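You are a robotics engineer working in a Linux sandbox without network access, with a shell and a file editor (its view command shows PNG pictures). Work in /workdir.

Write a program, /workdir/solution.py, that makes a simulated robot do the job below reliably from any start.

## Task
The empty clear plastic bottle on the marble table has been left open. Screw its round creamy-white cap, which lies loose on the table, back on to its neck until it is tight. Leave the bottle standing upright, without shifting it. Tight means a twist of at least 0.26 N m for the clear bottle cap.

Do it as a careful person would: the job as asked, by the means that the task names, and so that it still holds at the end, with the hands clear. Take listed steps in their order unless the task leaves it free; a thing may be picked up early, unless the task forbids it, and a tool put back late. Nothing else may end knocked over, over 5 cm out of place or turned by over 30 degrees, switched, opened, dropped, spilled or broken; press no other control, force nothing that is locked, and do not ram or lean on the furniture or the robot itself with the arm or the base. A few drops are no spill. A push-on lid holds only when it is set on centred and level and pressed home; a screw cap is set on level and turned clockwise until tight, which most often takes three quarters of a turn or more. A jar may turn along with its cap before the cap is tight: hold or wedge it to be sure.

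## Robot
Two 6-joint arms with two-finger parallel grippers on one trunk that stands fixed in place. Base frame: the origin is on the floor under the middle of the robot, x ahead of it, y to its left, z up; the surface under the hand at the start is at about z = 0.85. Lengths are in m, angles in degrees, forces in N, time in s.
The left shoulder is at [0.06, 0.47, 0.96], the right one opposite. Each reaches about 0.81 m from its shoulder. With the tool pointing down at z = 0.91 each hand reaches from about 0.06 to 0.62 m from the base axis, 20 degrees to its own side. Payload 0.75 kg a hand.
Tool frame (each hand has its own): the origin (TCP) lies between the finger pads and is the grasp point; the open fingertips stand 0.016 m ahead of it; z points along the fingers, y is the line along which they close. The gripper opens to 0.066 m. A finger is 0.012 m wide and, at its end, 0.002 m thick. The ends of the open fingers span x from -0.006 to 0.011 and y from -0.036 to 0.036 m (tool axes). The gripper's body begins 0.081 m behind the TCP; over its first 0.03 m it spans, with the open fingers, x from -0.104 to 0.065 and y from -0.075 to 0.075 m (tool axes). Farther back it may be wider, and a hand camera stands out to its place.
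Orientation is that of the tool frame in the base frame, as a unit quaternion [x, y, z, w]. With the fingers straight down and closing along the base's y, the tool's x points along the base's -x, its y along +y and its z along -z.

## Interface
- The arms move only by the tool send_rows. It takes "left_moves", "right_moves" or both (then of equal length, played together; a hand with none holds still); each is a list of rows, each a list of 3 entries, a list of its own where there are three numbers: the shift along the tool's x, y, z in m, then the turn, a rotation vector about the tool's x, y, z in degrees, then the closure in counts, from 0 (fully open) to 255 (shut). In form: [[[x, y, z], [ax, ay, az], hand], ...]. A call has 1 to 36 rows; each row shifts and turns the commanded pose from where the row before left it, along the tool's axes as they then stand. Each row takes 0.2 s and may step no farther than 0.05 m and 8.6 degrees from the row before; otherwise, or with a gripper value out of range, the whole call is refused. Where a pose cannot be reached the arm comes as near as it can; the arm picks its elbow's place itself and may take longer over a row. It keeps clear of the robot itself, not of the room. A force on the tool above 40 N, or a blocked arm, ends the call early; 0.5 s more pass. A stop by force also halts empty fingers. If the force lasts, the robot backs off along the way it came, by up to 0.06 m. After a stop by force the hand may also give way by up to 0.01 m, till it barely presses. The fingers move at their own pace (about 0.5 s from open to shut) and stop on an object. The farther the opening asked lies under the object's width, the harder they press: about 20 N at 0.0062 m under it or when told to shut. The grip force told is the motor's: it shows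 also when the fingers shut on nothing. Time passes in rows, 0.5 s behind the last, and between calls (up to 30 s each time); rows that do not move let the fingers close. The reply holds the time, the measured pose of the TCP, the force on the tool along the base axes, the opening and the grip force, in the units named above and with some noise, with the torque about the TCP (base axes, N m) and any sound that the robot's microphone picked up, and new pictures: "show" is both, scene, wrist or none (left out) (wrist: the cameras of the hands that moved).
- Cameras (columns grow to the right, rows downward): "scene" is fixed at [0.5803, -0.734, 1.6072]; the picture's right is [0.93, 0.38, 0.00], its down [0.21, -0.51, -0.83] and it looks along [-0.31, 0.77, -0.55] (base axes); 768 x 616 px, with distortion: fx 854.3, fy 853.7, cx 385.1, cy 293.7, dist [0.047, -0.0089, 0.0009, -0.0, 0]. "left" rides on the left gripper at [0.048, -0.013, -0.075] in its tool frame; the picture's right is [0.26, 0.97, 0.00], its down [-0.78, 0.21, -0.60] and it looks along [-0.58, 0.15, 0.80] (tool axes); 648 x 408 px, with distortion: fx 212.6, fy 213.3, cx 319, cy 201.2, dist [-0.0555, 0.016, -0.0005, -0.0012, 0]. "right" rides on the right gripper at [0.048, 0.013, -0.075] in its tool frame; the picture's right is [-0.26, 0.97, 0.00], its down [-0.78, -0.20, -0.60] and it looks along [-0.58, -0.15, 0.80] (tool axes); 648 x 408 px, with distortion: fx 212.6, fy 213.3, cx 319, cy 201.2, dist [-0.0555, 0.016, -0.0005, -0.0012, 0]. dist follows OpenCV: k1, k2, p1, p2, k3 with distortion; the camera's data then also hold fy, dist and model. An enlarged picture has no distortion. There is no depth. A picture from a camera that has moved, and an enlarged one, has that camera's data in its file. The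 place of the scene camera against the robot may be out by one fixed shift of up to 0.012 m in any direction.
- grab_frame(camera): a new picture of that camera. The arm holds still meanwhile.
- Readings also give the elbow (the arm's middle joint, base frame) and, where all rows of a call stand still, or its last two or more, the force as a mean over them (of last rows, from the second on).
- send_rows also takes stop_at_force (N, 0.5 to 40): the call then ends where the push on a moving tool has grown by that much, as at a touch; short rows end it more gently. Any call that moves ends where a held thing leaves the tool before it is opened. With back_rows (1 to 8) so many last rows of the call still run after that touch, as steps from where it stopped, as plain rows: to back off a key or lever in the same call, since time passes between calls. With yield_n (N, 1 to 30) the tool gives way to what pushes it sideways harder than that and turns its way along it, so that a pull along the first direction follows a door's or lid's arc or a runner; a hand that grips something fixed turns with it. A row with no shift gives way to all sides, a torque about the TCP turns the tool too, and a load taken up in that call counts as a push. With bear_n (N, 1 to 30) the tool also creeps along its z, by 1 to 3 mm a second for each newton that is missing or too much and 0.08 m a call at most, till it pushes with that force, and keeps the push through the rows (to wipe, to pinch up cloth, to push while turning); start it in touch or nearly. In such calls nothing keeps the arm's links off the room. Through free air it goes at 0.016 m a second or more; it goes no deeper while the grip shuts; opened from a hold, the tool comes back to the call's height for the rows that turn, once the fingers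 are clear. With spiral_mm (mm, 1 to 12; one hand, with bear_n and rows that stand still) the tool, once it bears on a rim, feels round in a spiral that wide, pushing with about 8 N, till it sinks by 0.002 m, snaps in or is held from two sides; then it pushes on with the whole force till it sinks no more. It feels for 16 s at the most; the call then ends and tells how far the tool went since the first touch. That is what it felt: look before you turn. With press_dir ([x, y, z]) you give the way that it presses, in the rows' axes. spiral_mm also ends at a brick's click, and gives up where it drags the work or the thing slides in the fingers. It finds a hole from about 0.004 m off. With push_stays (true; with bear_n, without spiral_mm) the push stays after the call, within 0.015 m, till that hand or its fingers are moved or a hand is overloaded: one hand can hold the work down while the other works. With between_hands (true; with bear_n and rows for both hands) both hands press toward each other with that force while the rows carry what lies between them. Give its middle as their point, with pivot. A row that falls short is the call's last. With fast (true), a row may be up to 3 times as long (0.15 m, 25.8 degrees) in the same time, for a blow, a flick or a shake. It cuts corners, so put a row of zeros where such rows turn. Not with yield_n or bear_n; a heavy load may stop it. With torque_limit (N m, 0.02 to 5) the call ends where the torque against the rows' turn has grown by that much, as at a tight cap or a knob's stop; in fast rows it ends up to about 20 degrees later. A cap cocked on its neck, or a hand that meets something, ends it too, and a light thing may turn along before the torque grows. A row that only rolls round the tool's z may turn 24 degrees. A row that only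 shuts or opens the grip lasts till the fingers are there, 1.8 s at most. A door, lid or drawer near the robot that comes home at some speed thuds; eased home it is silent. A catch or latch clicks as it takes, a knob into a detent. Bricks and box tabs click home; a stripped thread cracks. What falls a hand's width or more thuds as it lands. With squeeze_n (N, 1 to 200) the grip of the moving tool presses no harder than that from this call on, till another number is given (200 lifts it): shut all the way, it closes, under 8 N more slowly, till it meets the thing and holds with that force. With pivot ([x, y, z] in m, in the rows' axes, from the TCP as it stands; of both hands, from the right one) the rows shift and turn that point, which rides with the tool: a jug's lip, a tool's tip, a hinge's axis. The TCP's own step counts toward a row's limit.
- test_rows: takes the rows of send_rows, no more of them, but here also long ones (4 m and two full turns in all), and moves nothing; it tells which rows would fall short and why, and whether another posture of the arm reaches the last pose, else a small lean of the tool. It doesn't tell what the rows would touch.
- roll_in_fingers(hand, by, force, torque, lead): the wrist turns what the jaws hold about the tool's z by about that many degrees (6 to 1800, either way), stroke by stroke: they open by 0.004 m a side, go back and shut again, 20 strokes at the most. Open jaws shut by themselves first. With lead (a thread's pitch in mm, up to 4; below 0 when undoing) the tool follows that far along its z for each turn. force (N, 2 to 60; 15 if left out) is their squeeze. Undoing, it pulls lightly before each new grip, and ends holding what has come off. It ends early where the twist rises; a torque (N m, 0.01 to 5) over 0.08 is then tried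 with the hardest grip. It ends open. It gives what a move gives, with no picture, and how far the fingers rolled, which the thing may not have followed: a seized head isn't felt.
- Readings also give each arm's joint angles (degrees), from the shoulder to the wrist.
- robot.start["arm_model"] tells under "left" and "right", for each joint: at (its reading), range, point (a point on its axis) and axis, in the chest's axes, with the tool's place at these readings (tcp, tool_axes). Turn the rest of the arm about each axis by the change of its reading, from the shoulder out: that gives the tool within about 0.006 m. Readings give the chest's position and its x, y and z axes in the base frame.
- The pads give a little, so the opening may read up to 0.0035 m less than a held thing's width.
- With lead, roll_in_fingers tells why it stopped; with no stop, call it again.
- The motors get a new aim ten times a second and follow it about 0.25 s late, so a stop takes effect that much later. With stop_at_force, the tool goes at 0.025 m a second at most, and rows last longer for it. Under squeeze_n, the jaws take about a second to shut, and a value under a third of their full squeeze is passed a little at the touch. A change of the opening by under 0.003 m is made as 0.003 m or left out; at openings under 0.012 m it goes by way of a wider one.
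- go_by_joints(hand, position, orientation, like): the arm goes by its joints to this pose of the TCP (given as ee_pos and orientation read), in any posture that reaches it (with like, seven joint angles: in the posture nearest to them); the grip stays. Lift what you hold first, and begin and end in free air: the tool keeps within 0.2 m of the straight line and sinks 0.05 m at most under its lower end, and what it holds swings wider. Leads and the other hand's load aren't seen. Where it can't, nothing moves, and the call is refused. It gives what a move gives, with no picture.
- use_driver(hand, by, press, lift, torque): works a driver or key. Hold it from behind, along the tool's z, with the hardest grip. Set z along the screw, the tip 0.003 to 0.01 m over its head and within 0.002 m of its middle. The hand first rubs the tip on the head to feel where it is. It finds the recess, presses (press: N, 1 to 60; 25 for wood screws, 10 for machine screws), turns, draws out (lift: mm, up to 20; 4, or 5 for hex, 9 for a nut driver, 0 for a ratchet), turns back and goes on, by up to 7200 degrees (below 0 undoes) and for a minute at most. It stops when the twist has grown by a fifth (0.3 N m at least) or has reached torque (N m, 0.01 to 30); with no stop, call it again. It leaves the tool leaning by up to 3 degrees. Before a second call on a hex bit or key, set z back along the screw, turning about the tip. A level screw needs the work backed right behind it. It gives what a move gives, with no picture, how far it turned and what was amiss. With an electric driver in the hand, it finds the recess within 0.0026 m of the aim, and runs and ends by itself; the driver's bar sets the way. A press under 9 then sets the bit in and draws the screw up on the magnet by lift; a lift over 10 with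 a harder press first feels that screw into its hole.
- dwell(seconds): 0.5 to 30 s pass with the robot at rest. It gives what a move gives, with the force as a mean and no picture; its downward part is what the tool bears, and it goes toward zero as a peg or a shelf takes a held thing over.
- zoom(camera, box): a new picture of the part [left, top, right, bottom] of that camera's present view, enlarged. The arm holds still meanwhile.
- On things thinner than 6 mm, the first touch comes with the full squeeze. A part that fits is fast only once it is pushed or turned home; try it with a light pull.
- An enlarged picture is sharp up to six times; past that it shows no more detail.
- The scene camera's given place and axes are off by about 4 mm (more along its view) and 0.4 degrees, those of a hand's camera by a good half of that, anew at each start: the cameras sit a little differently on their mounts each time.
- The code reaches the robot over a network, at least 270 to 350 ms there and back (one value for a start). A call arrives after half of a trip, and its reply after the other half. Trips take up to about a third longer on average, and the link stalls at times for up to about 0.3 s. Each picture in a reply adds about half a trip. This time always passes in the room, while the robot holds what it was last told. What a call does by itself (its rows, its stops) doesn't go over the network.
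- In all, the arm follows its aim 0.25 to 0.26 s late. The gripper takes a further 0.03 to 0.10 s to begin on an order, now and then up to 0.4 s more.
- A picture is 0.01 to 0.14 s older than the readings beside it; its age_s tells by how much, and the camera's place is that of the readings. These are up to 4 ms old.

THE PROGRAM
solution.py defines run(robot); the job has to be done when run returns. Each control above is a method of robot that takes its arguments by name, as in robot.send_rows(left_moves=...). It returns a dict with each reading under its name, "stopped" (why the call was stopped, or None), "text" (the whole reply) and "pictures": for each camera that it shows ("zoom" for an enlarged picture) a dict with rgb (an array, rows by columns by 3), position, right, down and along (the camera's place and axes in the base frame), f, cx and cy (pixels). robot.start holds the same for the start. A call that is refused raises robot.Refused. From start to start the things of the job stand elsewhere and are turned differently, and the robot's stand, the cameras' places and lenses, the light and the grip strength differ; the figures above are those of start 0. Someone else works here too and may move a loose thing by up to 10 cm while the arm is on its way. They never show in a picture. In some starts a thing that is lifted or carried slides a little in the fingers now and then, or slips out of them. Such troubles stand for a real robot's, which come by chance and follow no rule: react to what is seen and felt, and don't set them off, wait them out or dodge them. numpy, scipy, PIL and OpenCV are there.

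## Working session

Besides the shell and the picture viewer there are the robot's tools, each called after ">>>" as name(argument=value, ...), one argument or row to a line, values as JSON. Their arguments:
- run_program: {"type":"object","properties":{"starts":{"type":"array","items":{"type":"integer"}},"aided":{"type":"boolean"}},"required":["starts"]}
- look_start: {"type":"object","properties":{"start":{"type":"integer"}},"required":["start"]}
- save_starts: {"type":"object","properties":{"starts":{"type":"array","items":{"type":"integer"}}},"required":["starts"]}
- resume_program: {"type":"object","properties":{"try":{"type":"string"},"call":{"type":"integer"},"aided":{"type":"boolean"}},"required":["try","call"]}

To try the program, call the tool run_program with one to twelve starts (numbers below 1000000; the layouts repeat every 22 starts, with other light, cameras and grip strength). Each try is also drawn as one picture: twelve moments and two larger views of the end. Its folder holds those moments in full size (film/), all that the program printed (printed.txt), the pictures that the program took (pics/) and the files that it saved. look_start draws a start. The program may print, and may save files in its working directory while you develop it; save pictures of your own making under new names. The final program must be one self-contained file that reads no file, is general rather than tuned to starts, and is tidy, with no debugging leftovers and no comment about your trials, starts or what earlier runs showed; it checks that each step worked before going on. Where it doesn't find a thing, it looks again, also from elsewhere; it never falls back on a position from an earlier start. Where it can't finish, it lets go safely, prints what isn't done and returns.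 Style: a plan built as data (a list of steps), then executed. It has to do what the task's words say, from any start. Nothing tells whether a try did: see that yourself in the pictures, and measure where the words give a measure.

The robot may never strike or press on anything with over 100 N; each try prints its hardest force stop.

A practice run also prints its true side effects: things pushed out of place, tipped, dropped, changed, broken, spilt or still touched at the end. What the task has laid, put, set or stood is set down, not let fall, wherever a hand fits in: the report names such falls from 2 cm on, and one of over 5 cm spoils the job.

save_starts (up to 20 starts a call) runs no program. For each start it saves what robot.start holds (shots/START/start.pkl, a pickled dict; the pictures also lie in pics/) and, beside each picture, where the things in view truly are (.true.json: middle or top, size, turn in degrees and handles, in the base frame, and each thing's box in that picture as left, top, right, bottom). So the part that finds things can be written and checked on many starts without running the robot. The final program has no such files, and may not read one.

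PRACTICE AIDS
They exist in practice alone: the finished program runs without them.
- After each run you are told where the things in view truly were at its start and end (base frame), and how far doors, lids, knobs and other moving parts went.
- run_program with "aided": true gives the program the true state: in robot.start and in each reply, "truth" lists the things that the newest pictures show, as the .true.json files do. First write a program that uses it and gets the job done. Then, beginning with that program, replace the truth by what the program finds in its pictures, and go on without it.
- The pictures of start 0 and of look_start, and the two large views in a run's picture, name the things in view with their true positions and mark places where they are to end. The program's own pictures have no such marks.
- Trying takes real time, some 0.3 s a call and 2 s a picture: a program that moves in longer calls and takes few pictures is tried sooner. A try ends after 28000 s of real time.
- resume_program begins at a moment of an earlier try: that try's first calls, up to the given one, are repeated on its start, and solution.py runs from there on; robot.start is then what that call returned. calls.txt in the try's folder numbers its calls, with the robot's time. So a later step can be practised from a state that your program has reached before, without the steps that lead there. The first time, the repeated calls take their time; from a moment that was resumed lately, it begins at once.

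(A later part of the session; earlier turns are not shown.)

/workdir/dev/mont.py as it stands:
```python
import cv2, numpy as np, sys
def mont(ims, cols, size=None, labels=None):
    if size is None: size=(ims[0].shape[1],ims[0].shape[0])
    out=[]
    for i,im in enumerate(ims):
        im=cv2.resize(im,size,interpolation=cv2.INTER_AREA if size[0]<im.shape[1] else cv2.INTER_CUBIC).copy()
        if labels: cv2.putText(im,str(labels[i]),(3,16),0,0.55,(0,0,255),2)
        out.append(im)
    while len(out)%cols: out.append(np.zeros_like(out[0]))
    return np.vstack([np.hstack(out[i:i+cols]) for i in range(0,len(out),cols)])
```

```bash
cd /workdir; ls -la . dev runs | head -100; cat dev/lib1.py
```

```text
.:
total 44
drwxr-xr-x  8 agent agent 4096 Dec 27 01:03 .
drwxr-xr-x 22 root  root  4096 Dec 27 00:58 ..
drwxr-xr-x  2 agent agent 4096 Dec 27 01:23 dev
drwxr-xr-x  2 agent agent 4096 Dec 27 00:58 pics
drwxr-xr-x 19 agent agent 4096 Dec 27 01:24 runs
drwxr-xr-x 42 agent agent 4096 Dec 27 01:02 shots
-rw-r--r--  1 agent agent 8917 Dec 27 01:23 solution.py
drwxr-xr-x  3 agent agent 4096 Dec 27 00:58 start0
drwxr-xr-x  2 agent agent 4096 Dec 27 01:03 view

dev:
total 92
drwxr-xr-x 2 agent agent 4096 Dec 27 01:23 .
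drwxr-xr-x 8 agent agent 4096 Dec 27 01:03 ..
-rw-r--r-- 1 agent agent  978 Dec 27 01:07 an1.py
-rw-r--r-- 1 agent agent  997 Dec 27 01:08 an2.py
-rw-r--r-- 1 agent agent 1873 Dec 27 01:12 an3.py
-rw-r--r-- 1 agent agent  484 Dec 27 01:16 an4.py
-rw-r--r-- 1 agent agent  877 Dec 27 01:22 an5.py
-rw-r--r-- 1 agent agent  981 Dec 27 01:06 e1.py
-rw-r--r-- 1 agent agent 1392 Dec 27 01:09 e2.py
-rw-r--r-- 1 agent agent 1699 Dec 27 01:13 e3.py
-rw-r--r-- 1 agent agent 1000 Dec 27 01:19 e4.py
-rw-r--r-- 1 agent agent 1386 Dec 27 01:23 e5.py
-rw-r--r-- 1 agent agent 1739 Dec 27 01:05 kin.py
-rwxr-xr-x 1 agent agent  111 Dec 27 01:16 lg
-rw-r--r-- 1 agent agent 3062 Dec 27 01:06 lib0.py
-rw-r--r-- 1 agent agent 7531 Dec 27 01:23 lib1.py
-rw-r--r-- 1 agent agent  527 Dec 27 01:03 mont.py
-rw-r--r-- 1 agent agent 2069 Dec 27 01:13 patch1.py
-rw-r--r-- 1 agent agent 1219 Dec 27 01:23 patch2.py
-rw-r--r-- 1 agent agent  649 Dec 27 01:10 show.py
-rw-r--r-- 1 agent agent  325 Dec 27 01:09 t1.py
-rw-r--r-- 1 agent agent 3934 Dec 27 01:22 vis0.py

runs:
total 76
drwxr-xr-x 19 agent agent 4096 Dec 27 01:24 .
drwxr-xr-x  8 agent agent 4096 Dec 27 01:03 ..
drwxr-xr-x  4 agent agent 4096 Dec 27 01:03 003_start0
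drwxr-xr-x  4 agent agent 4096 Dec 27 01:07 004_start0
drwxr-xr-x  4 agent agent 4096 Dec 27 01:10 005_start0
drwxr-xr-x  4 agent agent 4096 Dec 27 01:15 006_start0
drwxr-xr-x  4 agent agent 4096 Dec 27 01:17 007_start0
drwxr-xr-x  4 agent agent 4096 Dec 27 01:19 008_start0
drwxr-xr-x  4 agent agent 4096 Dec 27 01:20 009_start0
drwxr-xr-x  4 agent agent 4096 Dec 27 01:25 010_start1
drwxr-xr-x  4 agent agent 4096 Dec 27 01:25 010_start10
drwxr-xr-x  4 agent agent 4096 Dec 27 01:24 010_start14
drwxr-xr-x  4 agent agent 4096 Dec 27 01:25 010_start15
drwxr-xr-x  4 agent agent 4096 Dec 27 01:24 010_start2
drwxr-xr-x  4 agent agent 4096 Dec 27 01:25 010_start20
drwxr-xr-x  4 agent agent 4096 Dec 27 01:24 010_start3
drwxr-xr-x  4 agent agent 4096 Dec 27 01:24 010_start4
drwxr-xr-x  4 agent agent 4096 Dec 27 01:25 010_start5
drwxr-xr-x  4 agent agent 4096 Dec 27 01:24 010_start7
import numpy as np, cv2, pickle
from scipy.spatial.transform import Rotation as Rot
np.set_printoptions(precision=4,suppress=True,linewidth=200)
LOG=open('log.txt','w')
def say(*a): print(*a,file=LOG,flush=True)
def rz(d): return Rot.from_euler('z',d,degrees=True).as_matrix()
def ry(d): return Rot.from_euler('y',d,degrees=True).as_matrix()
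def rx(d): return Rot.from_euler('x',d,degrees=True).as_matrix()
def rvec(R): return np.degrees(Rot.from_matrix(R).as_rotvec())
def rmat(v): return Rot.from_rotvec(np.radians(v)).as_matrix()
def tool(az,tilt=0,roll=0): return rz(az)@ry(180-tilt)@rz(roll)
IX=[0,1,3,4,5,6]
class Link:
    def __init__(s,robot):
        s.r=robot; s.last={}; s.log=[]; s.truth={}
        s.upd(robot.start,'start',{})
    def upd(s,r,name,kw):
        for k,v in r.items():
            if k!='pictures': s.last[k]=v
        for o in r.get('truth',[]) or []: s.truth[o['name']]=o
        s.log.append(dict(name=name,kw=kw,reply=r,state={k:v for k,v in s.last.items() if k not in('text','truth','arm_model')},truth={k:v for k,v in s.truth.items() if 'clear' in k}))
        ex=[l for l in r['text'].split('\n') if not l.startswith(('left_','right_','chest','time')) and 'joints allow' not in l and 'f, cx' not in l]
        if ex not in ([],['taken']) or r['stopped']: say('  #',len(s.log)-1,name,r['stopped'],ex)
        return r
    def call(s,name,**kw): return s.upd(getattr(s.r,name)(**kw),name,kw)
    def save(s): pickle.dump(s.log,open('log.pkl','wb'))
    def tr(s):
        say('   T',len(s.log)-1,*[(o['centre'],o['yaw'],o['tilt'],{a:b for a,b in o.items() if a not in('name','centre','yaw','tilt','foot_top_z','size','box')}) for o in (s.truth[k] for k in ['clear bottle','clear bottle cap'])])
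class Arm:
    def __init__(s,link,side):
        s.l=link; s.h=side; m=link.r.start['arm_model'][side]
        chest=np.array(link.r.start['chest position'])
        s.at=np.array(m['at'])[IX]; s.ax=np.array(m['axis'])[IX]; s.ax/=np.linalg.norm(s.ax,axis=1)[:,None]
        s.pt=np.array(m['point'])[IX]+chest; s.rng=np.array(m['range'])[IX]
        s.p0=np.array(m['tcp'])+chest; s.R0=Rot.from_matrix(np.array(m['tool_axes']).T).as_matrix()
        s.c=np.array([0,-.4,0,0,-.1,0]); s.sh=s.pt[1]; s.grip=0; s.aim=s.pose()
        s.up=np.array([.12,.5,.6,.15,.2,.25]); s.dn=np.array([-.12,-1.4,-.5,-.15,-.6,-.25])
    def pose(s): return np.array(s.l.last[s.h+'_ee_pos']),Rot.from_quat(s.l.last[s.h+'_orientation']).as_matrix()
    def joints(s): return np.array(s.l.last[s.h+'_joint angles'])[IX]
    def az(s,p): return np.degrees(np.arctan2(p[1]-s.sh[1],p[0]-s.sh[0]))
    def fk(s,q,jac=False):
        R=np.eye(3); t=np.zeros(3); A=[];P=[]
        for a,p,d in zip(s.ax,s.pt,q-s.at):
            A.append(R@a); P.append(R@p+t); Ri=rmat(a*d); t=R@(p-Ri@p)+t; R=R@Ri
        p=R@s.p0+t
        if not jac: return p,R@s.R0
        A=np.array(A); return p,R@s.R0,np.vstack([np.cross(A,p-np.array(P)).T,0.2*A.T])
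    def ik(s,p,R,q):
        q=np.array(q,float)
        for i in range(60):
            a,A,J=s.fk(q,True); e=np.r_[p-a,0.2*np.radians(rvec(R@A.T))]
            if np.linalg.norm(e)<1e-5: break
            d=np.degrees(np.linalg.solve(J.T@J+1e-5*np.eye(6),J.T@e)); q=np.clip(q+d/max(1,np.abs(d).max()/15),s.rng[:,0],s.rng[:,1])
        return q,np.linalg.norm(e)
    def seed(s,p,R):
        "elbow-up posture with the forearm unrolled"
        w=p-0.2*R[:,2]; sg=1 if s.h=='right' else -1
        az=s.az(w); loc=rz(-az)@R; tilt=np.degrees(np.arctan2(loc[0,2],-loc[2,2])); roll=rvec(ry(tilt-180)@loc)[2]
        q=np.array([sg*az,10,80,0,90-tilt,-sg*-roll*-1]) 
        best=min((s.ik(p,R,np.r_[q[:5],k*roll]) for k in (1,-1)),key=lambda a:a[1]+1e-6*abs(a[0][3]))
        return best
    def play(s,poses,**kw):
        rows=[]
        for p,R in poses:
            p0,R0=s.aim; rows.append([(R0.T@(p-p0)).tolist(),rvec(R0.T@R).tolist(),s.grip]); s.aim=(p,R)
        for i in range(0,len(rows),36):
            r=s.l.call('send_rows',**{s.h+'_moves':rows[i:i+36]},**kw)
            if r['stopped'] or 'out of reach' in r['text']: s.aim=s.pose(); break
        return r
    def line(s,p,R,step=0.03,ang=7,**kw):
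        p0,R0=s.aim; v=rvec(R0.T@R); n=max(1,int(np.ceil(max(np.linalg.norm(p-p0)/step,np.linalg.norm(v)/ang))))
        return s.play([(p0+(p-p0)*k/n,R0@rmat(v*k/n)) for k in range(1,n+1)],**kw)
    def swing(s,q1,**kw):
        q0=s.ik(*s.aim,s.joints())[0]; n=1
        while True:
            P=[s.fk(q0+(q1-q0)*k/n) for k in range(n+1)]
            if all(np.linalg.norm(a[0]-b[0])<0.04 and np.linalg.norm(rvec(a[1].T@b[1]))<8 for a,b in zip(P,P[1:])): break
            n+=1
        say('swing',s.h,q1.round(1),'lowest',min(a[0][2] for a in P).round(3),n)
        return s.play(P[1:],**kw)
    UP=np.array([.06,.15,.35,.1,0.0,.1]); DN=np.array([-.06,-.9,-.3,-.1,-.35,-.1])
    def go(s,p,R,it=8,tol=0.001,step=0.03,**kw):
        p=np.array(p,float); qt,res=s.ik(p,R,s.joints()); hist=[]
        if res>1e-3: say('unreachable',res,qt)
        for i in range(it):
            q=s.ik(*s.pose(),s.joints())[0]; lag=s.ik(*s.aim,q)[0]-q; e=qt-q
            far=np.abs(e).max()>4
            push=np.where(e>0,s.UP if far else np.maximum(lag,s.UP),s.DN if far else np.minimum(lag,s.DN))
            qn=np.where(np.abs(e)>np.array([.04,.08,.08,.12,.1,.2]),qt+push,q+lag)
            P=s.path(*s.fk(qn),step); r=s.play(P+[P[-1]],**kw)
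            if r['stopped']: return r
            a,A=s.pose(); er=(a-p)*1000; ea=rvec(A@R.T); hist.append(er.round(1).tolist())
            if np.linalg.norm(er)<tol*1000 and np.linalg.norm(ea)<0.5: break
        say('go',len(s.l.log)-1,s.h,hist,ea.round(1))
        return r
    def lean(s,p,least=0):
        for t in np.arange(least,90,1.):
            if np.linalg.norm(p-0.2*tool(s.az(p),t)[:,2]-s.sh)<0.588: return t
        return 90
    def path(s,p,R,step=0.03,ang=7):
        p0,R0=s.aim; v=rvec(R0.T@R); n=max(1,int(np.ceil(max(np.linalg.norm(p-p0)/step,np.linalg.norm(v)/ang))))
        return [(p0+(p-p0)*k/n,R0@rmat(v*k/n)) for k in range(1,n+1)]
    def hand(s,g,**kw):
        s.grip=g; r=s.play([s.aim],**kw); say('hand',s.h,s.l.last[s.h+'_width'],s.l.last[s.h+'_grip_force']); return r
    def ft(s): say('   FT',s.h,s.pose()[0],s.l.last[s.h+'_contact_force'],s.l.last[s.h+'_wrist_torque'],s.l.last[s.h+'_width'],s.l.last[s.h+'_grip_force'],s.joints()[5])
def proj(c,X):
    x=np.array([c['right'],c['down'],c['along']])@(np.array(X)-c['position']); return np.array([x[0]/x[2]*c['f']+c['cx'],x[1]/x[2]*c['f']+c['cy']]),c['f']/x[2]
def shot(l,cam,X,size=0.09):
    c=l.call('grab_frame',camera=cam)['pictures'][cam]; u,k=proj(c,X); H,W=c['rgb'].shape[:2]
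    h=min(H,max(H/6,2*size*k))/2; w=h*W/H; x=np.clip(u[0],w,W-w); y=np.clip(u[1],h,H-h)
    l.call('zoom',camera=cam,box=[int(x-w),int(y-h),int(x+w),int(y+h)]); say('shot',cam,len(l.log)-1)

def keep(l,arms,name): pickle.dump(dict(call=len(l.log)-1,start={k:v for k,v in l.r.start.items() if k!='pictures'},last=l.last,truth=l.truth,arms=[{k:v for k,v in a.__dict__.items() if k!='l'} for a in arms]),open(name,'wb')); say('KEEP',name,len(l.log)-1)
def restore(robot,path):
    d=pickle.load(open(path,'rb')); l=Link(robot); l.last={**d['last'],**l.last}; l.truth={**d['truth'],**l.truth}; arms=[]
    for x in d['arms']:
        a=Arm.__new__(Arm); a.__dict__.update(x); a.l=l; arms.append(a)
    return l,arms
Z=np.array([0,0,1.])
def tB(l): return np.array(l.truth['clear bottle']['centre'])-0.056*Z
def tC(l): return np.array(l.truth['clear bottle cap']['centre'])
```

```bash
cd /workdir; cat dev/vis0.py; cat dev/e5.py; cat dev/show.py; cat dev/lg; cat dev/an5.py
```

```text
import numpy as np, cv2, pickle, glob, json
from scipy.spatial.transform import Rotation as Rot
np.set_printoptions(precision=4,suppress=True,linewidth=200)
Z=np.array([0,0,1.])
def unit(v): return v/np.linalg.norm(v,axis=-1,keepdims=True)
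def load(run): return pickle.load(open(glob.glob(f'/workdir/runs/{run}*')[0]+'/log.pkl','rb'))
def pic(L,i): return list(L[i]['reply']['pictures'].values())[0]
class View:
    def __init__(s,c):
        s.c=c; s.P=np.array(c['position']); s.A=Rot.from_matrix(np.array([c['right'],c['down'],c['along']])).as_matrix(); s.rgb=c['rgb']
        s.g=np.log(c['rgb'].astype(np.float32).mean(2)+25); s.cache={}
    def px(s,X):
        c=s.c; x=(X-s.P)@s.A.T; z=np.maximum(x[...,2],1e-3); a,b=x[...,0]/z,x[...,1]/z
        if 'dist' in c:
            k1,k2,p1,p2,k3=c['dist']; r=np.minimum(a*a+b*b,4); k=1+k1*r+k2*r*r
            a,b=a*k+2*p1*a*b+p2*(r+2*a*a),b*k+p1*(r+2*b*b)+2*p2*a*b
        return np.stack([a*c['f']+c['cx'],b*c.get('fy',c['f'])+c['cy']],-1)
    def at(s,im,u):
        v=u.reshape(-1,u.shape[-2],2).astype(np.float32)
        return cv2.remap(im,v,None,cv2.INTER_LINEAR).reshape(u.shape[:-1]+im.shape[2:])
    def field(s,sig,k=2.0):
        if (sig,k) not in s.cache:
            g=cv2.GaussianBlur(s.g,(0,0),sig); gx=cv2.Sobel(g,cv2.CV_32F,1,0); gy=cv2.Sobel(g,cv2.CV_32F,0,1); m=np.hypot(gx,gy)
            n=np.median(m)*k+1e-6; w=1/((m+n)*(m+1e-9))
            s.cache[sig,k]=np.dstack([(gx*gx-gy*gy)*w,2*gx*gy*w]).astype(np.float32)
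        return s.cache[sig,k]
    def edge(s,X,T,sig):
        u=s.px(X); t=unit(s.px(X+1e-4*T)-u); f=s.at(s.field(sig),u)
        return -(f[...,0]*(t[...,0]**2-t[...,1]**2)+f[...,1]*2*t[...,0]*t[...,1])
def ring(h,r,n=72,a0=0,a1=360):
    t=np.radians(a0+(np.arange(n)+.5)/n*(a1-a0)); return np.c_[r*np.cos(t),r*np.sin(t),0*t+h]/1000,np.c_[-np.sin(t),np.cos(t),0*t]
def frame(foot,axis,P):
    x=P-foot; x=unit(x-(x*axis).sum(-1,keepdims=True)*axis); return np.stack([x,np.cross(axis,x),axis],-2)
def outline(prof,eye,n=100):
    X=np.vstack([ring(h,r,180)[0] for h,r in prof]); d=unit(X.mean(0)-eye); e1=np.array([0,1.,0]); e2=np.cross(d,e1); Y=X-eye
    u=np.c_[Y@e1,Y@e2]/(Y@d)[:,None]; i=cv2.convexHull((u*1000).astype(np.float32),returnPoints=False)[:,0]; i=np.r_[i,i[0]]
    l=np.r_[0,np.cumsum(np.linalg.norm(np.diff(u[i],axis=0),axis=1))]; t=(np.arange(n)+.5)/n*l[-1]; k=np.searchsorted(l,t)-1
    T=X[i[k+1]]-X[i[k]]; return X[i[k]]+T*((t-l[k])/(l[k+1]-l[k]))[:,None],unit(T)
def place(foot,axis,P,M):
    F=frame(foot,axis,P); return foot[...,None,:]+M[0]@F,M[1]@F
def cem(v,foot,axis,model,hk,sd,sig,n=300,it=10,seed=0):
    rng=np.random.default_rng(seed); key=foot+hk*axis; F=frame(foot,axis,v.P); M=model(F@(v.P-foot))
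    d=unit(key-v.P); e1=F[1]; e2=np.cross(d,e1); mu=np.zeros(5); C=np.diag(np.array(sd,float))
    def dec(x):
        k=key+x[...,:3]@np.array([e1,e2,d]); a=unit(axis+x[...,3:]@F[:2]); return k-hk*a,a
    for i in range(it):
        x=mu+rng.standard_normal((n,5))@C.T; x[0]=mu
        s=v.edge(*place(*dec(x),v.P,M),sig).mean(1); e=x[np.argsort(-s)[:n//8]]
        mu=e.mean(0); C=np.linalg.cholesky(0.7*np.cov(e.T)+0.3*C@C.T)
    f,a=dec(mu); return f,a,v.edge(*place(f,a,v.P,M),sig).mean()
def draw(v,foot,axis,M,S=3,size=None,enh=True):
    u=v.px(place(foot,axis,v.P,M)[0]); lo=np.maximum(u.min(0)-15,0).astype(int); hi=(u.max(0)+15).astype(int)
    im=cv2.cvtColor(np.clip(128+700*(v.g-cv2.GaussianBlur(v.g,(0,0),8)),0,255).astype(np.uint8),8) if enh else v.rgb[...,::-1]
    im=im[lo[1]:hi[1],lo[0]:hi[0]]
    if size: S=size/max(im.shape[:2])
    im=cv2.resize(np.ascontiguousarray(im),None,fx=S,fy=S,interpolation=cv2.INTER_CUBIC)
    for p in (u-lo+.5)*S-.5: cv2.circle(im,(int(p[0]*16),int(p[1]*16)),16,(0,0,255),-1,cv2.LINE_AA,4)
    if size: c=np.zeros((size+1,size+1,3),np.uint8); c[:im.shape[0],:im.shape[1]]=im; im=c
    return im
def cat(*ms): return tuple(np.vstack(a) for a in zip(*ms))
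def run(robot):
    l=Link(robot)
    try:
        B=tB(l); C=tC(l)-0.008*Z
        arms=sorted([Arm(l,'left'),Arm(l,'right')],key=lambda a:np.linalg.norm(a.sh[:2]-B[:2])); A,H=arms
        shot(l,'scene',B+0.056*Z,0.07); shot(l,'scene',C+0.008*Z,0.04)
        az=H.az(B); u=rz(az)[:,0]; Rh=tool(az,88)
        H.swing(H.seed(B-0.2*u+0.2*Z,tool(az,30))[0])
        P=C+0.16*Z; A.line(np.r_[A.aim[0][:2],1.05],A.aim[1]); A.go(P,tool(A.az(P),A.lean(P,10)),it=1); shot(l,A.h,tC(l),0.06)
        P=C+0.06*Z; t=A.lean(P)
        if np.linalg.norm((C-0.1*np.sin(np.radians(t))*rz(A.az(P))[:,0]-B)[:2])>0.15:
            A.go(P,tool(A.az(P),t),it=3); shot(l,A.h,tC(l),0.04); P=C+0.16*Z; A.go(P,tool(A.az(P),A.lean(P,10)),it=1)
        B=tB(l); P=B+0.19*Z; A.go(P,tool(A.az(P),A.lean(P)),it=1); shot(l,A.h,tB(l)+0.06*Z,0.08)
        B=tB(l)
        for roll in (0,-100,100,0):
            P=B+0.15*Z; A.go(P,tool(A.az(P),A.lean(P),roll),it=6 if roll==0 else 1); shot(l,A.h,B+0.06*Z,0.055)
        H.swing(H.seed(B-0.14*u+0.14*Z,Rh)[0])
        B=tB(l)
        for d in (0.08,0.04):
            H.go(B-d*u+0.084*Z,Rh); shot(l,H.h,B+0.075*Z,0.05)
        shot(l,A.h,B+0.06*Z,0.07); l.tr()
        H.go(B-0.005*u+0.084*Z,Rh,step=0.01); l.tr(); shot(l,H.h,B+0.09*Z,0.045)
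        H.hand(255,squeeze_n=8); l.tr(); H.ft(); shot(l,H.h,B+0.09*Z,0.045); shot(l,A.h,B+0.06*Z,0.055)
    finally: l.save()
import sys,pickle,glob; sys.path.insert(0,'dev')
from mont import *
d=glob.glob(f'runs/{sys.argv[1]}*')[0]
L=pickle.load(open(d+'/log.pkl','rb'))
ids=[int(a) for a in sys.argv[2].split(',')]; cols=int(sys.argv[3]) if len(sys.argv)>3 else 2
w=int(sys.argv[4]) if len(sys.argv)>4 else 648
ims=[]
for i in ids:
    im=list(L[i]['reply']['pictures'].values())[0]['rgb'][...,::-1]
    H,W=im.shape[:2]; k=min(w/W,w*0.635/H); im=cv2.resize(np.ascontiguousarray(im),None,fx=k,fy=k,interpolation=cv2.INTER_AREA)
    c=np.zeros((int(w*.635)+1,w+1,3),np.uint8); c[:im.shape[0],:im.shape[1]]=im; ims.append(c)
cv2.imwrite('view/a.png',mont(ims,cols,None,ids))
#!/bin/bash
cd /workdir; d=$(ls -d runs/${1}* | tail -1); echo $d; cat $d/log.txt | sed 's/  */ /g; s/, {}//g'
import sys; sys.path.insert(0,'dev')
from vis0 import *
from mont import mont
PROF=[(0,33),(2,35.5),(5,37),(58,37),(62,36),(66,34),(89,19)]
def model(eye): return cat(outline(PROF,eye),ring(96,21.2,50),ring(90.5,21.2,50),ring(96,18.5,50),ring(112,18.5,30,90,270))
L6=load('006'); L5=load('005'); ims=[]; out=[]
for L,i in [(L6,6),(L6,10),(L6,14),(L6,18),(L5,14),(L5,7)]:
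    v=View(pic(L,i)); best=None
    for seed in range(6):
        f,a=np.array([.27,.092,.85]),Z
        f,a,s=cem(v,f,a,model,0.093,[.005,.005,.004,.04,.04],3,600,8,seed)
        f,a,s=cem(v,f,a,model,0.093,[.001,.001,.002,.02,.02],1.2)
        if best is None or s>best[2]: best=f,a,s
    f,a,s=best; print(i,f,np.degrees(a[:2]),s); out.append((v.c,f,a))
    ims.append(draw(v,f,a,model(frame(f,a,v.P)@(v.P-f)),size=620))
pickle.dump(out,open('/tmp/fits.pkl','wb'))
cv2.imwrite('view/a.png',mont(ims,3))
```

```bash
cd /workdir; ls runs/009_start0 runs/009_start0/*/ | head -60; dev/lg 007 | tail -40; dev/lg 008 | tail -40; dev/lg 009 | tail -40; cat dev/e3.py dev/e4.py
```

```text
runs/009_start0:
calls.txt
film
film.png
log.pkl
log.txt
pics
printed.txt
solution.py
turned.pkl

runs/009_start0/film/:
00_131s.png
01_131s.png
02_139s.png
03_139s.png
04_148s.png
05_148s.png
06_158s.png
07_158s.png
08_167s.png
09_167s.png
10_168s.png
11_168s.png

runs/009_start0/pics/:
102_zoom.json
102_zoom.png
118_right.json
118_right.png
119_zoom.json
119_zoom.png
125_right.json
125_right.png
126_zoom.json
126_zoom.png
runs/007_start0
['stopped', 'text', 'time_s', 'left_ee_pos', 'left_orientation', 'left_contact_force', 'left_wrist_torque', 'left_width', 'left_grip_force', 'left_joint angles', 'left_elbow', 'right_ee_pos', 'right_orientation', 'right_contact_force', 'right_wrist_torque', 'right_width', 'right_grip_force', 'right_joint angles', 'right_elbow', 'chest position', 'chest axes', '1.48 times; it has an f, cx and cy of its own', 'truth', 'pictures', 'arm_model']
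 T 0 ([0.263, 0.095, 0.907], -170.0, 2) ([0.263, 0.097, 0.982], -106.0, 0)
 FT left [0.2625 0.0995 0.9918] [0.1, 0.6, -3.1] [-0.05, 0.06, -0.01] 0.0422 19.9 0.6
 # 1 send_rows stopped in row 10 (left hand): it sank and bears again, or is held from two sides; the commanded pose is now the measured one ['the left tool went since the first touch: [-0.0022, 0.0031, -0.0094]', 'stopped in row 10 (left hand): it sank and bears again, or is held from two sides; the commanded pose is now the measured one']
 T 1 ([0.263, 0.096, 0.907], -168.0, 2) ([0.262, 0.097, 0.961], -107.0, 2)
 FT left [0.2619 0.0999 0.9713] [7.2, -10.5, 7.9] [0.45, 0.23, 0.01] 0.0422 20.2 -0.1
shot right 3
KEEP seated.pkl 3
 T 4 ([0.263, 0.096, 0.907], -168.0, 2) ([0.263, 0.097, 0.961], -127.0, 2)
 FT left [0.2628 0.1003 0.9713] [2.7, -1.7, 6.5] [0.31, -0.16, 0.1] 0.0422 19.7 -21.2
 T 5 ([0.263, 0.095, 0.907], -168.0, 2) ([0.263, 0.097, 0.961], -147.0, 2)
 FT left [0.2633 0.1005 0.971 ] [-6.2, 14.2, 7.6] [-0.12, -0.31, 0.09] 0.0422 19.4 -42.8
 # 6 send_rows stopped in row 4 (left hand): the torque grew by the amount asked; the commanded pose is now the measured one ['stopped in row 4 (left hand): the torque grew by the amount asked; the commanded pose is now the measured one']
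 T 6 ([0.264, 0.095, 0.907], -168.0, 2) ([0.263, 0.097, 0.961], -165.0, 2)
 FT left [0.2645 0.1 0.9707] [-3.8, 5.0, -2.4] [-0.25, -0.27, 0.0] 0.0422 19.4 -62.0
shot right 8
KEEP turned.pkl 8
runs/008_start0
 T 0 ([0.263, 0.096, 0.907], -168.0, 2) ([0.262, 0.097, 0.961], -107.0, 2)
 FT left [0.262 0.0998 0.9714] [6.8, -10.2, 7.8] [0.43, 0.34, -0.03] 0.0422 19.9 -0.1
hand left 0.0551 0.0
 T 1 ([0.263, 0.096, 0.907], -168.0, 2) ([0.262, 0.098, 0.961], -107.0, 2)
 FT left [0.2654 0.1019 0.972 ] [8.1, -7.5, 7.8] [0.47, 0.25, -0.13] 0.0551 0.0 -0.4
go 2 left [-1.8 1.5 0.1] [-0.1 -0. -0.1] q [ 61. 14. 89. 0. 78. 120.] c [-0.11 0.07 -0.66 -0.01 0.17 -0.02]
go 3 left [ 0.1 -0.3 -0.3] [ 0. -0.2 0.2] q [ 61. 14. 88. -0. 79. 120.] c [-0.22 0.05 -0.69 0.21 0.3 -0.35]
 T 3 ([0.264, 0.096, 0.907], -168.0, 2) ([0.263, 0.097, 0.961], -107.0, 2)
hand left 0.0429 20.2
 T 4 ([0.262, 0.097, 0.907], -168.0, 2) ([0.261, 0.097, 0.962], -105.0, 2)
 FT left [0.2623 0.0993 0.9736] [-5.4, 9.1, -0.6] [-0.32, -0.31, 0.0] 0.0429 20.2 120.3
KEEP regrip.pkl 4
 T 5 ([0.263, 0.096, 0.907], -168.0, 2) ([0.261, 0.098, 0.962], -125.0, 2)
 FT left [0.2631 0.0993 0.9733] [3.0, -5.3, 4.1] [0.33, 0.17, 0.17] 0.0429 19.7 100.9
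 T 6 ([0.263, 0.096, 0.907], -168.0, 2) ([0.263, 0.098, 0.961], -144.0, 2)
 FT left [0.2644 0.099 0.9729] [2.5, -5.6, 5.3] [0.21, 0.04, 0.18] 0.0429 20.0 81.0
 T 7 ([0.263, 0.095, 0.907], -168.0, 2) ([0.263, 0.098, 0.961], -164.0, 3)
 FT left [0.2647 0.0985 0.9725] [6.9, -10.2, 14.1] [0.74, 0.32, 0.39] 0.0429 20.3 61.6
 T 8 ([0.264, 0.096, 0.907], -168.0, 3) ([0.264, 0.098, 0.961], 179.0, 2)
 FT left [0.2644 0.0985 0.9724] [2.9, -2.6, 4.0] [-0.28, -0.1, 0.26] 0.0429 19.7 41.7
 T 9 ([0.267, 0.094, 0.907], -169.0, 3) ([0.267, 0.097, 0.961], 169.0, 3)
 FT left [0.2651 0.0992 0.9723] [3.4, -4.8, 15.0] [0.14, 0.16, 0.59] 0.0426 18.5 22.7
shot right 11
KEEP turned.pkl 11
 # 12 roll_in_fingers the twist at the wrist rose to the torque asked for ['fingers rolled: 4.0', 'strokes: 2', 'stopped: the twist at the wrist rose to the torque asked for']
 T 12 ([0.261, 0.097, 0.908], -168.0, 4) ([0.259, 0.1, 0.961], 166.0, 4)
 FT left [0.2664 0.1002 0.9733] [-1.5, 7.0, -2.1] [-0.19, -0.28, -0.14] 0.0638 0.1 -10.6
 # 13 roll_in_fingers the grip shut on nothing ['fingers rolled: 7.0', 'strokes: 1', 'stopped: the grip shut on nothing']
 T 13 ([0.262, 0.096, 0.908], -168.0, 4) ([0.26, 0.1, 0.961], 158.0, 4)
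 FT left [0.2636 0.0956 0.9637] [-0.7, 0.5, 5.4] [-0.09, 0.05, 0.14] 0.054 12.7 -64.7
 # 14 roll_in_fingers the jaws are shut, and hold nothing ['fingers rolled: 0.0', 'strokes: 0', 'stopped: the jaws are shut, and hold nothing']
 T 14 ([0.262, 0.096, 0.908], -168.0, 4) ([0.261, 0.099, 0.961], 158.0, 4)
 FT left [0.2636 0.0957 0.9636] [1.2, -0.6, 8.1] [0.24, 0.24, 0.2] 0.0536 20.6 -64.4
shot right 16
runs/009_start0
hand left 0.0551 0.0
 T 2 ([0.263, 0.096, 0.907], -168.0, 2) ([0.262, 0.097, 0.961], -107.0, 2)
 FT left [0.2654 0.1017 0.972 ] [6.9, -7.9, 9.1] [0.47, 0.28, -0.13] 0.0551 0.0 -0.4
go 3 left [-2.1 1.6 -1.9] [ 0.1 -0.1 0.1] q [ 62. 14. 89. -0. 78. -60.] c [-0.19 -0.05 -0.88 0.1 0.4 -0.29]
go 4 left [ 0.4 -2.2 1. ] [-0.3 -0. -0.4] q [ 61. 15. 87. 0. 79. -60.] c [-0.23 -0.2 -0.46 -0.02 0.44 0.12]
go 5 left [0.5 0.8 1. ] [-0.1 -0. 0.2] q [ 61. 14. 88. -0. 79. -60.] c [-0.11 -0.02 -0.53 -0.03 0.41 0.01]
 T 5 ([0.263, 0.097, 0.907], -168.0, 2) ([0.261, 0.098, 0.961], -107.0, 2)
hand left 0.0429 19.4
 T 6 ([0.263, 0.097, 0.907], -168.0, 2) ([0.261, 0.098, 0.962], -107.0, 3)
 FT left [0.2624 0.0998 0.9741] [0.3, -2.6, -0.2] [-0.1, -0.18, -0.03] 0.0429 19.4 -59.9
turn -30.6 cap [0.262, 0.098, 0.962] -78.0 3 bot [0.263, 0.097, 0.907] -168.0 2 tcp [0.2622 0.0995 0.9741] Fz 7.4 Tz -0.04
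turn -0.5 cap [0.262, 0.097, 0.962] -48.0 4 bot [0.263, 0.096, 0.907] -168.0 1 tcp [0.2622 0.0989 0.9742] Fz 5.3 Tz -0.02
turn 29.4 cap [0.263, 0.097, 0.962] -18.0 4 bot [0.264, 0.096, 0.906] -168.0 1 tcp [0.2619 0.0979 0.9738] Fz 10.8 Tz -0.04
turn 59.4 cap [0.262, 0.097, 0.962] 12.0 4 bot [0.264, 0.097, 0.906] -168.0 1 tcp [0.2616 0.0974 0.974 ] Fz 5.1 Tz -0.12
turn 88.6 cap [0.263, 0.097, 0.962] 41.0 3 bot [0.264, 0.097, 0.906] -168.0 1 tcp [0.262 0.0966 0.974 ] Fz 12.2 Tz -0.22
turn 119.5 cap [0.262, 0.097, 0.962] 72.0 3 bot [0.263, 0.097, 0.907] -168.0 1 tcp [0.2623 0.0967 0.9742] Fz 4.9 Tz -0.04
turn 149.5 cap [0.262, 0.097, 0.962] 102.0 3 bot [0.263, 0.097, 0.907] -168.0 1 tcp [0.2629 0.097 0.9742] Fz 11.2 Tz -0.03
shot right 15
turn 121.2 cap [0.263, 0.098, 0.962] 73.0 3 bot [0.263, 0.097, 0.906] -168.0 1 tcp [0.2629 0.0973 0.9738] Fz 7.8 Tz 0.22
turn 91.2 cap [0.263, 0.097, 0.961] 44.0 1 bot [0.264, 0.097, 0.906] -168.0 1 tcp [0.2624 0.0974 0.9731] Fz 6.0 Tz 0.21
turn 62.1 cap [0.263, 0.098, 0.96] 15.0 1 bot [0.264, 0.098, 0.906] -167.0 1 tcp [0.2623 0.0981 0.9724] Fz 5.6 Tz 0.35
turn 32.6 cap [0.265, 0.098, 0.96] -13.0 1 bot [0.265, 0.097, 0.906] -167.0 1 tcp [0.2634 0.0993 0.9716] Fz 16.6 Tz 0.59
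shot right 21
KEEP turned.pkl 21
def run(robot):
    l=Link(robot)
    try:
        B=tB(l); C=tC(l)-0.008*Z
        arms=sorted([Arm(l,'left'),Arm(l,'right')],key=lambda a:np.linalg.norm(a.sh[:2]-B[:2])); A,H=arms
        az=H.az(B); u=rz(az)[:,0]; Rh=tool(az,88)
        H.swing(H.seed(B-0.16*u+0.2*Z,tool(az,30))[0])
        H.swing(H.seed(B-0.12*u+0.14*Z,Rh)[0])
        for roll in (0,-60,-120,60,120,0):
            A.go(B+0.16*Z,tool(A.az(B),0,roll),it=2); shot(l,A.h,B+0.06*Z,0.07)
        R=tool(A.az(C),5)
        A.go(C+0.15*Z,tool(A.az(C),15),it=1)
        A.go(C+0.06*Z,R); shot(l,A.h,C,0.05)
        A.go(C+0.020*Z,R,step=0.01); shot(l,A.h,C,0.05); l.tr(); A.ft()
        A.hand(255); l.tr()
        A.go(C+0.05*Z,R,it=1); l.tr()
        A.go(C+0.17*Z,tool(A.az(C),15),it=1); l.tr()
        H.go(B-0.06*u+0.088*Z,Rh,step=0.02)
        H.go(B-0.005*u+0.088*Z,Rh,step=0.01); l.tr(); shot(l,H.h,B+0.1*Z,0.06)
        H.hand(255,squeeze_n=8); l.tr(); H.ft()
        H.hand(255,squeeze_n=200); l.tr(); H.ft(); shot(l,H.h,B+0.1*Z,0.06)
        R=tool(A.az(B),5)
        P=B+0.16*Z; A.go(P,R); l.tr(); shot(l,A.h,B+0.1*Z,0.06)
        for h in (0.145,0.13,0.13):
            P=A.pose()[0]+tB(l)+h*Z-tC(l); A.go(P,R); l.tr(); shot(l,A.h,B+0.1*Z,0.06);shot(l,H.h,B+0.1*Z,0.06)
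        keep(l,arms,'hover.pkl')
        A.play([A.aim]*10,bear_n=5); l.tr(); A.ft(); shot(l,H.h,B+0.1*Z,0.06)
        A.play([A.aim]*5,bear_n=5); l.tr(); A.ft()
        for i in range(8):
            p,R=A.aim; r=A.play([(p,R@rz(10*k)) for k in (1,2)],bear_n=4,torque_limit=0.3); l.tr(); A.ft()
            if r['stopped']: break
        shot(l,H.h,B+0.1*Z,0.06); shot(l,'scene',B+0.08*Z,0.1)
        keep(l,arms,'turned.pkl')
    finally: l.save()
def turn(l,A,deg,n,**kw):
    for i in range(n):
        p,R=A.aim; r=A.play([(p,R@rz(deg/2*k)) for k in (1,2)],**kw)
        o=l.truth['clear bottle cap']; b=l.truth['clear bottle']
        say('turn',A.joints()[5],'cap',o['centre'],o['yaw'],o['tilt'],'bot',b['centre'],b['yaw'],b['tilt'],'tcp',A.pose()[0],'Fz',l.last[A.h+'_contact_force'][2],'Tz',l.last[A.h+'_wrist_torque'][2])
        if r['stopped'] or abs(l.last[A.h+'_wrist_torque'][2])>0.45: break
def run(robot):
    l,arms=restore(robot,'/workdir/runs/007_start0/seated.pkl'); A,H=arms
    try:
        A.aim=A.pose(); A.c=np.array([0,-.4,0,0,-.1,0])
        H.line(H.aim[0]-0.006*Z,H.aim[1])
        A.hand(40); l.tr(); A.ft()
        P=tC(l)+np.array([0,0.002,0.012]); A.go(P,tool(A.az(P),-1,60)); l.tr()
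        A.hand(255); l.tr(); A.ft()
        turn(l,A,-30,7,bear_n=3)
        shot(l,H.h,tB(l)+0.1*Z,0.06)
        turn(l,A,30,10,bear_n=3)
        shot(l,H.h,tB(l)+0.1*Z,0.06)
        keep(l,arms,'turned.pkl')
    finally: l.save()
```

```bash
cd /workdir; cat shots/0/pics/000_scene.true.json | head -60; cat dev/mont.py; dev/lg 010_start3
```

```text
{"time_s": 0.0, "things": [{"name": "clear bottle", "centre": [0.27, 0.092, 0.906], "size": [0.074, 0.074, 0.112], "yaw": -170.0, "tilt": 0, "foot_top_z": [0.85, 0.962], "box": [378, 323, 436, 416]}, {"name": "clear bottle cap", "centre": [0.47, 0.06, 0.858], "size": [0.044, 0.043, 0.016], "yaw": -90.0, "tilt": 0, "foot_top_z": [0.85, 0.866], "box": [530, 435, 566, 468]}, {"name": "scale tare button", "centre": [0.544, 0.115, 0.869], "handles": [[0.544, 0.115, 0.871]], "moves": "slides", "axis": [0.0, 0.0, -1.0], "now": -0.0, "shut_open": [0.0, 0.002], "box": [610, 426, 625, 438]}, {"name": "steel plate", "centre": [0.583, -0.153, 0.864], "size": [0.17, 0.168, 0.021], "yaw": -90.0, "tilt": 0, "foot_top_z": [0.853, 0.874], "box": [527, 543, 701, 621]}, {"name": "steel plate", "centre": [0.583, -0.152, 0.86], "size": [0.178, 0.178, 0.019], "yaw": -90.0, "tilt": 0, "foot_top_z": [0.85, 0.869], "box": [521, 546, 703, 621]}, {"name": "clean paper cup", "centre": [0.55, 0.35, 0.892], "size": [0.075, 0.073, 0.083], "yaw": -80.0, "tilt": 0, "foot_top_z": [0.85, 0.933], "box": [629, 281, 686, 353]}, {"name": "clean paper cup", "centre": [0.54, 0.445, 0.892], "size": [0.075, 0.073, 0.083], "yaw": -125.0, "tilt": 0, "foot_top_z": [0.85, 0.933], "box": [634, 249, 686, 288]}, {"name": "mint-stained paper cup", "centre": [0.544, -0.316, 0.892], "size": [0.075, 0.075, 0.083], "yaw": -90.0, "tilt": 0, "foot_top_z": [0.85, 0.933]}, {"name":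 "scale", "centre": [0.63, 0.17, 0.859], "size": [0.17, 0.22, 0.018], "yaw": -90.0, "tilt": 0, "foot_top_z": [0.85, 0.868], "box": [595, 368, 790, 496]}]}import cv2, numpy as np, sys
def mont(ims, cols, size=None, labels=None):
    if size is None: size=(ims[0].shape[1],ims[0].shape[0])
    out=[]
    for i,im in enumerate(ims):
        im=cv2.resize(im,size,interpolation=cv2.INTER_AREA if size[0]<im.shape[1] else cv2.INTER_CUBIC).copy()
        if labels: cv2.putText(im,str(labels[i]),(3,16),0,0.55,(0,0,255),2)
        out.append(im)
    while len(out)%cols: out.append(np.zeros_like(out[0]))
    return np.vstack([np.hstack(out[i:i+cols]) for i in range(0,len(out),cols)])
runs/010_start3
shot scene 2
shot scene 4
swing left [58.7 8.7 86. -0. 55.4 -0.1] lowest 1.05 9
go 7 right [[2.3, 0.5, 1.1]] [ 0. -0.2 -0.1]
shot right 9
go 10 right [[1.4, 3.0, -8.8]] [-0.5 0.6 0.2]
shot right 12
go 14 right [[0.3, 1.3, -8.1], [0.1, 0.4, -0.7]] [-0. 0. 0.1]
shot right 16
go 17 right [[0.0, -0.9, -2.2]] [-0.1 0. -0.2]
shot right 19
unreachable 0.2968468020745406 [ 42.9034 29.2146 59.4469 0.0411 91.3231 -175. ]
go 20 right [[1.0, -0.1, 0.7]] [ 0.1 -0.2 -85.2]
shot right 22
go 25 right [[-0.2, -0.3, -1.9], [-0.3, -0.5, -1.0], [0.0, 0.6, 0.7]] [ 0.1 0. -0.2]
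shot right 27
swing left [ 58.7 20.8 117.1 -0. -45.8 -0. ] lowest 0.989 8
go 30 left [[0.5, 1.6, 4.1], [0.0, 0.0, 0.9]] [-0.1 -0.4 -0.2]
shot left 32
go 39 left [[-0.3, 0.9, 5.3], [0.6, -0.3, 0.9], [0.1, 0.5, -1.3], [0.1, 0.7, -4.4], [0.3, 0.4, -1.5], [-1.4, -0.8, -0.8], [0.7, 0.1, -0.2]] [-0.2 0. 0.1]
shot left 41
shot right 43
 T 43 ([0.425, -0.131, 0.906], 148.0, 0) ([0.52, -0.04, 0.858], -90.0, 0)
go 51 left [[0.2, 0.3, 3.1], [0.9, 0.4, 1.3], [1.6, 0.6, -1.6], [-1.7, -0.9, -2.0], [-0.4, -0.2, -1.9], [-0.3, -0.1, -1.7], [0.8, 0.8, -4.0], [0.8, 0.8, -2.1]] [ 0.5 -0.2 0.2]
 T 51 ([0.422, -0.132, 0.906], 148.0, 0) ([0.52, -0.04, 0.858], -90.0, 0)
shot left 53
hand left 0.0596 5.2
 T 54 ([0.423, -0.132, 0.906], 148.0, 0) ([0.52, -0.04, 0.858], -90.0, 0)
 FT left [ 0.4231 -0.1262 0.9334] [6.4, -10.2, -0.5] [0.06, 0.04, 0.01] 0.0596 5.2 -1.0
shot left 56
shot right 58
```

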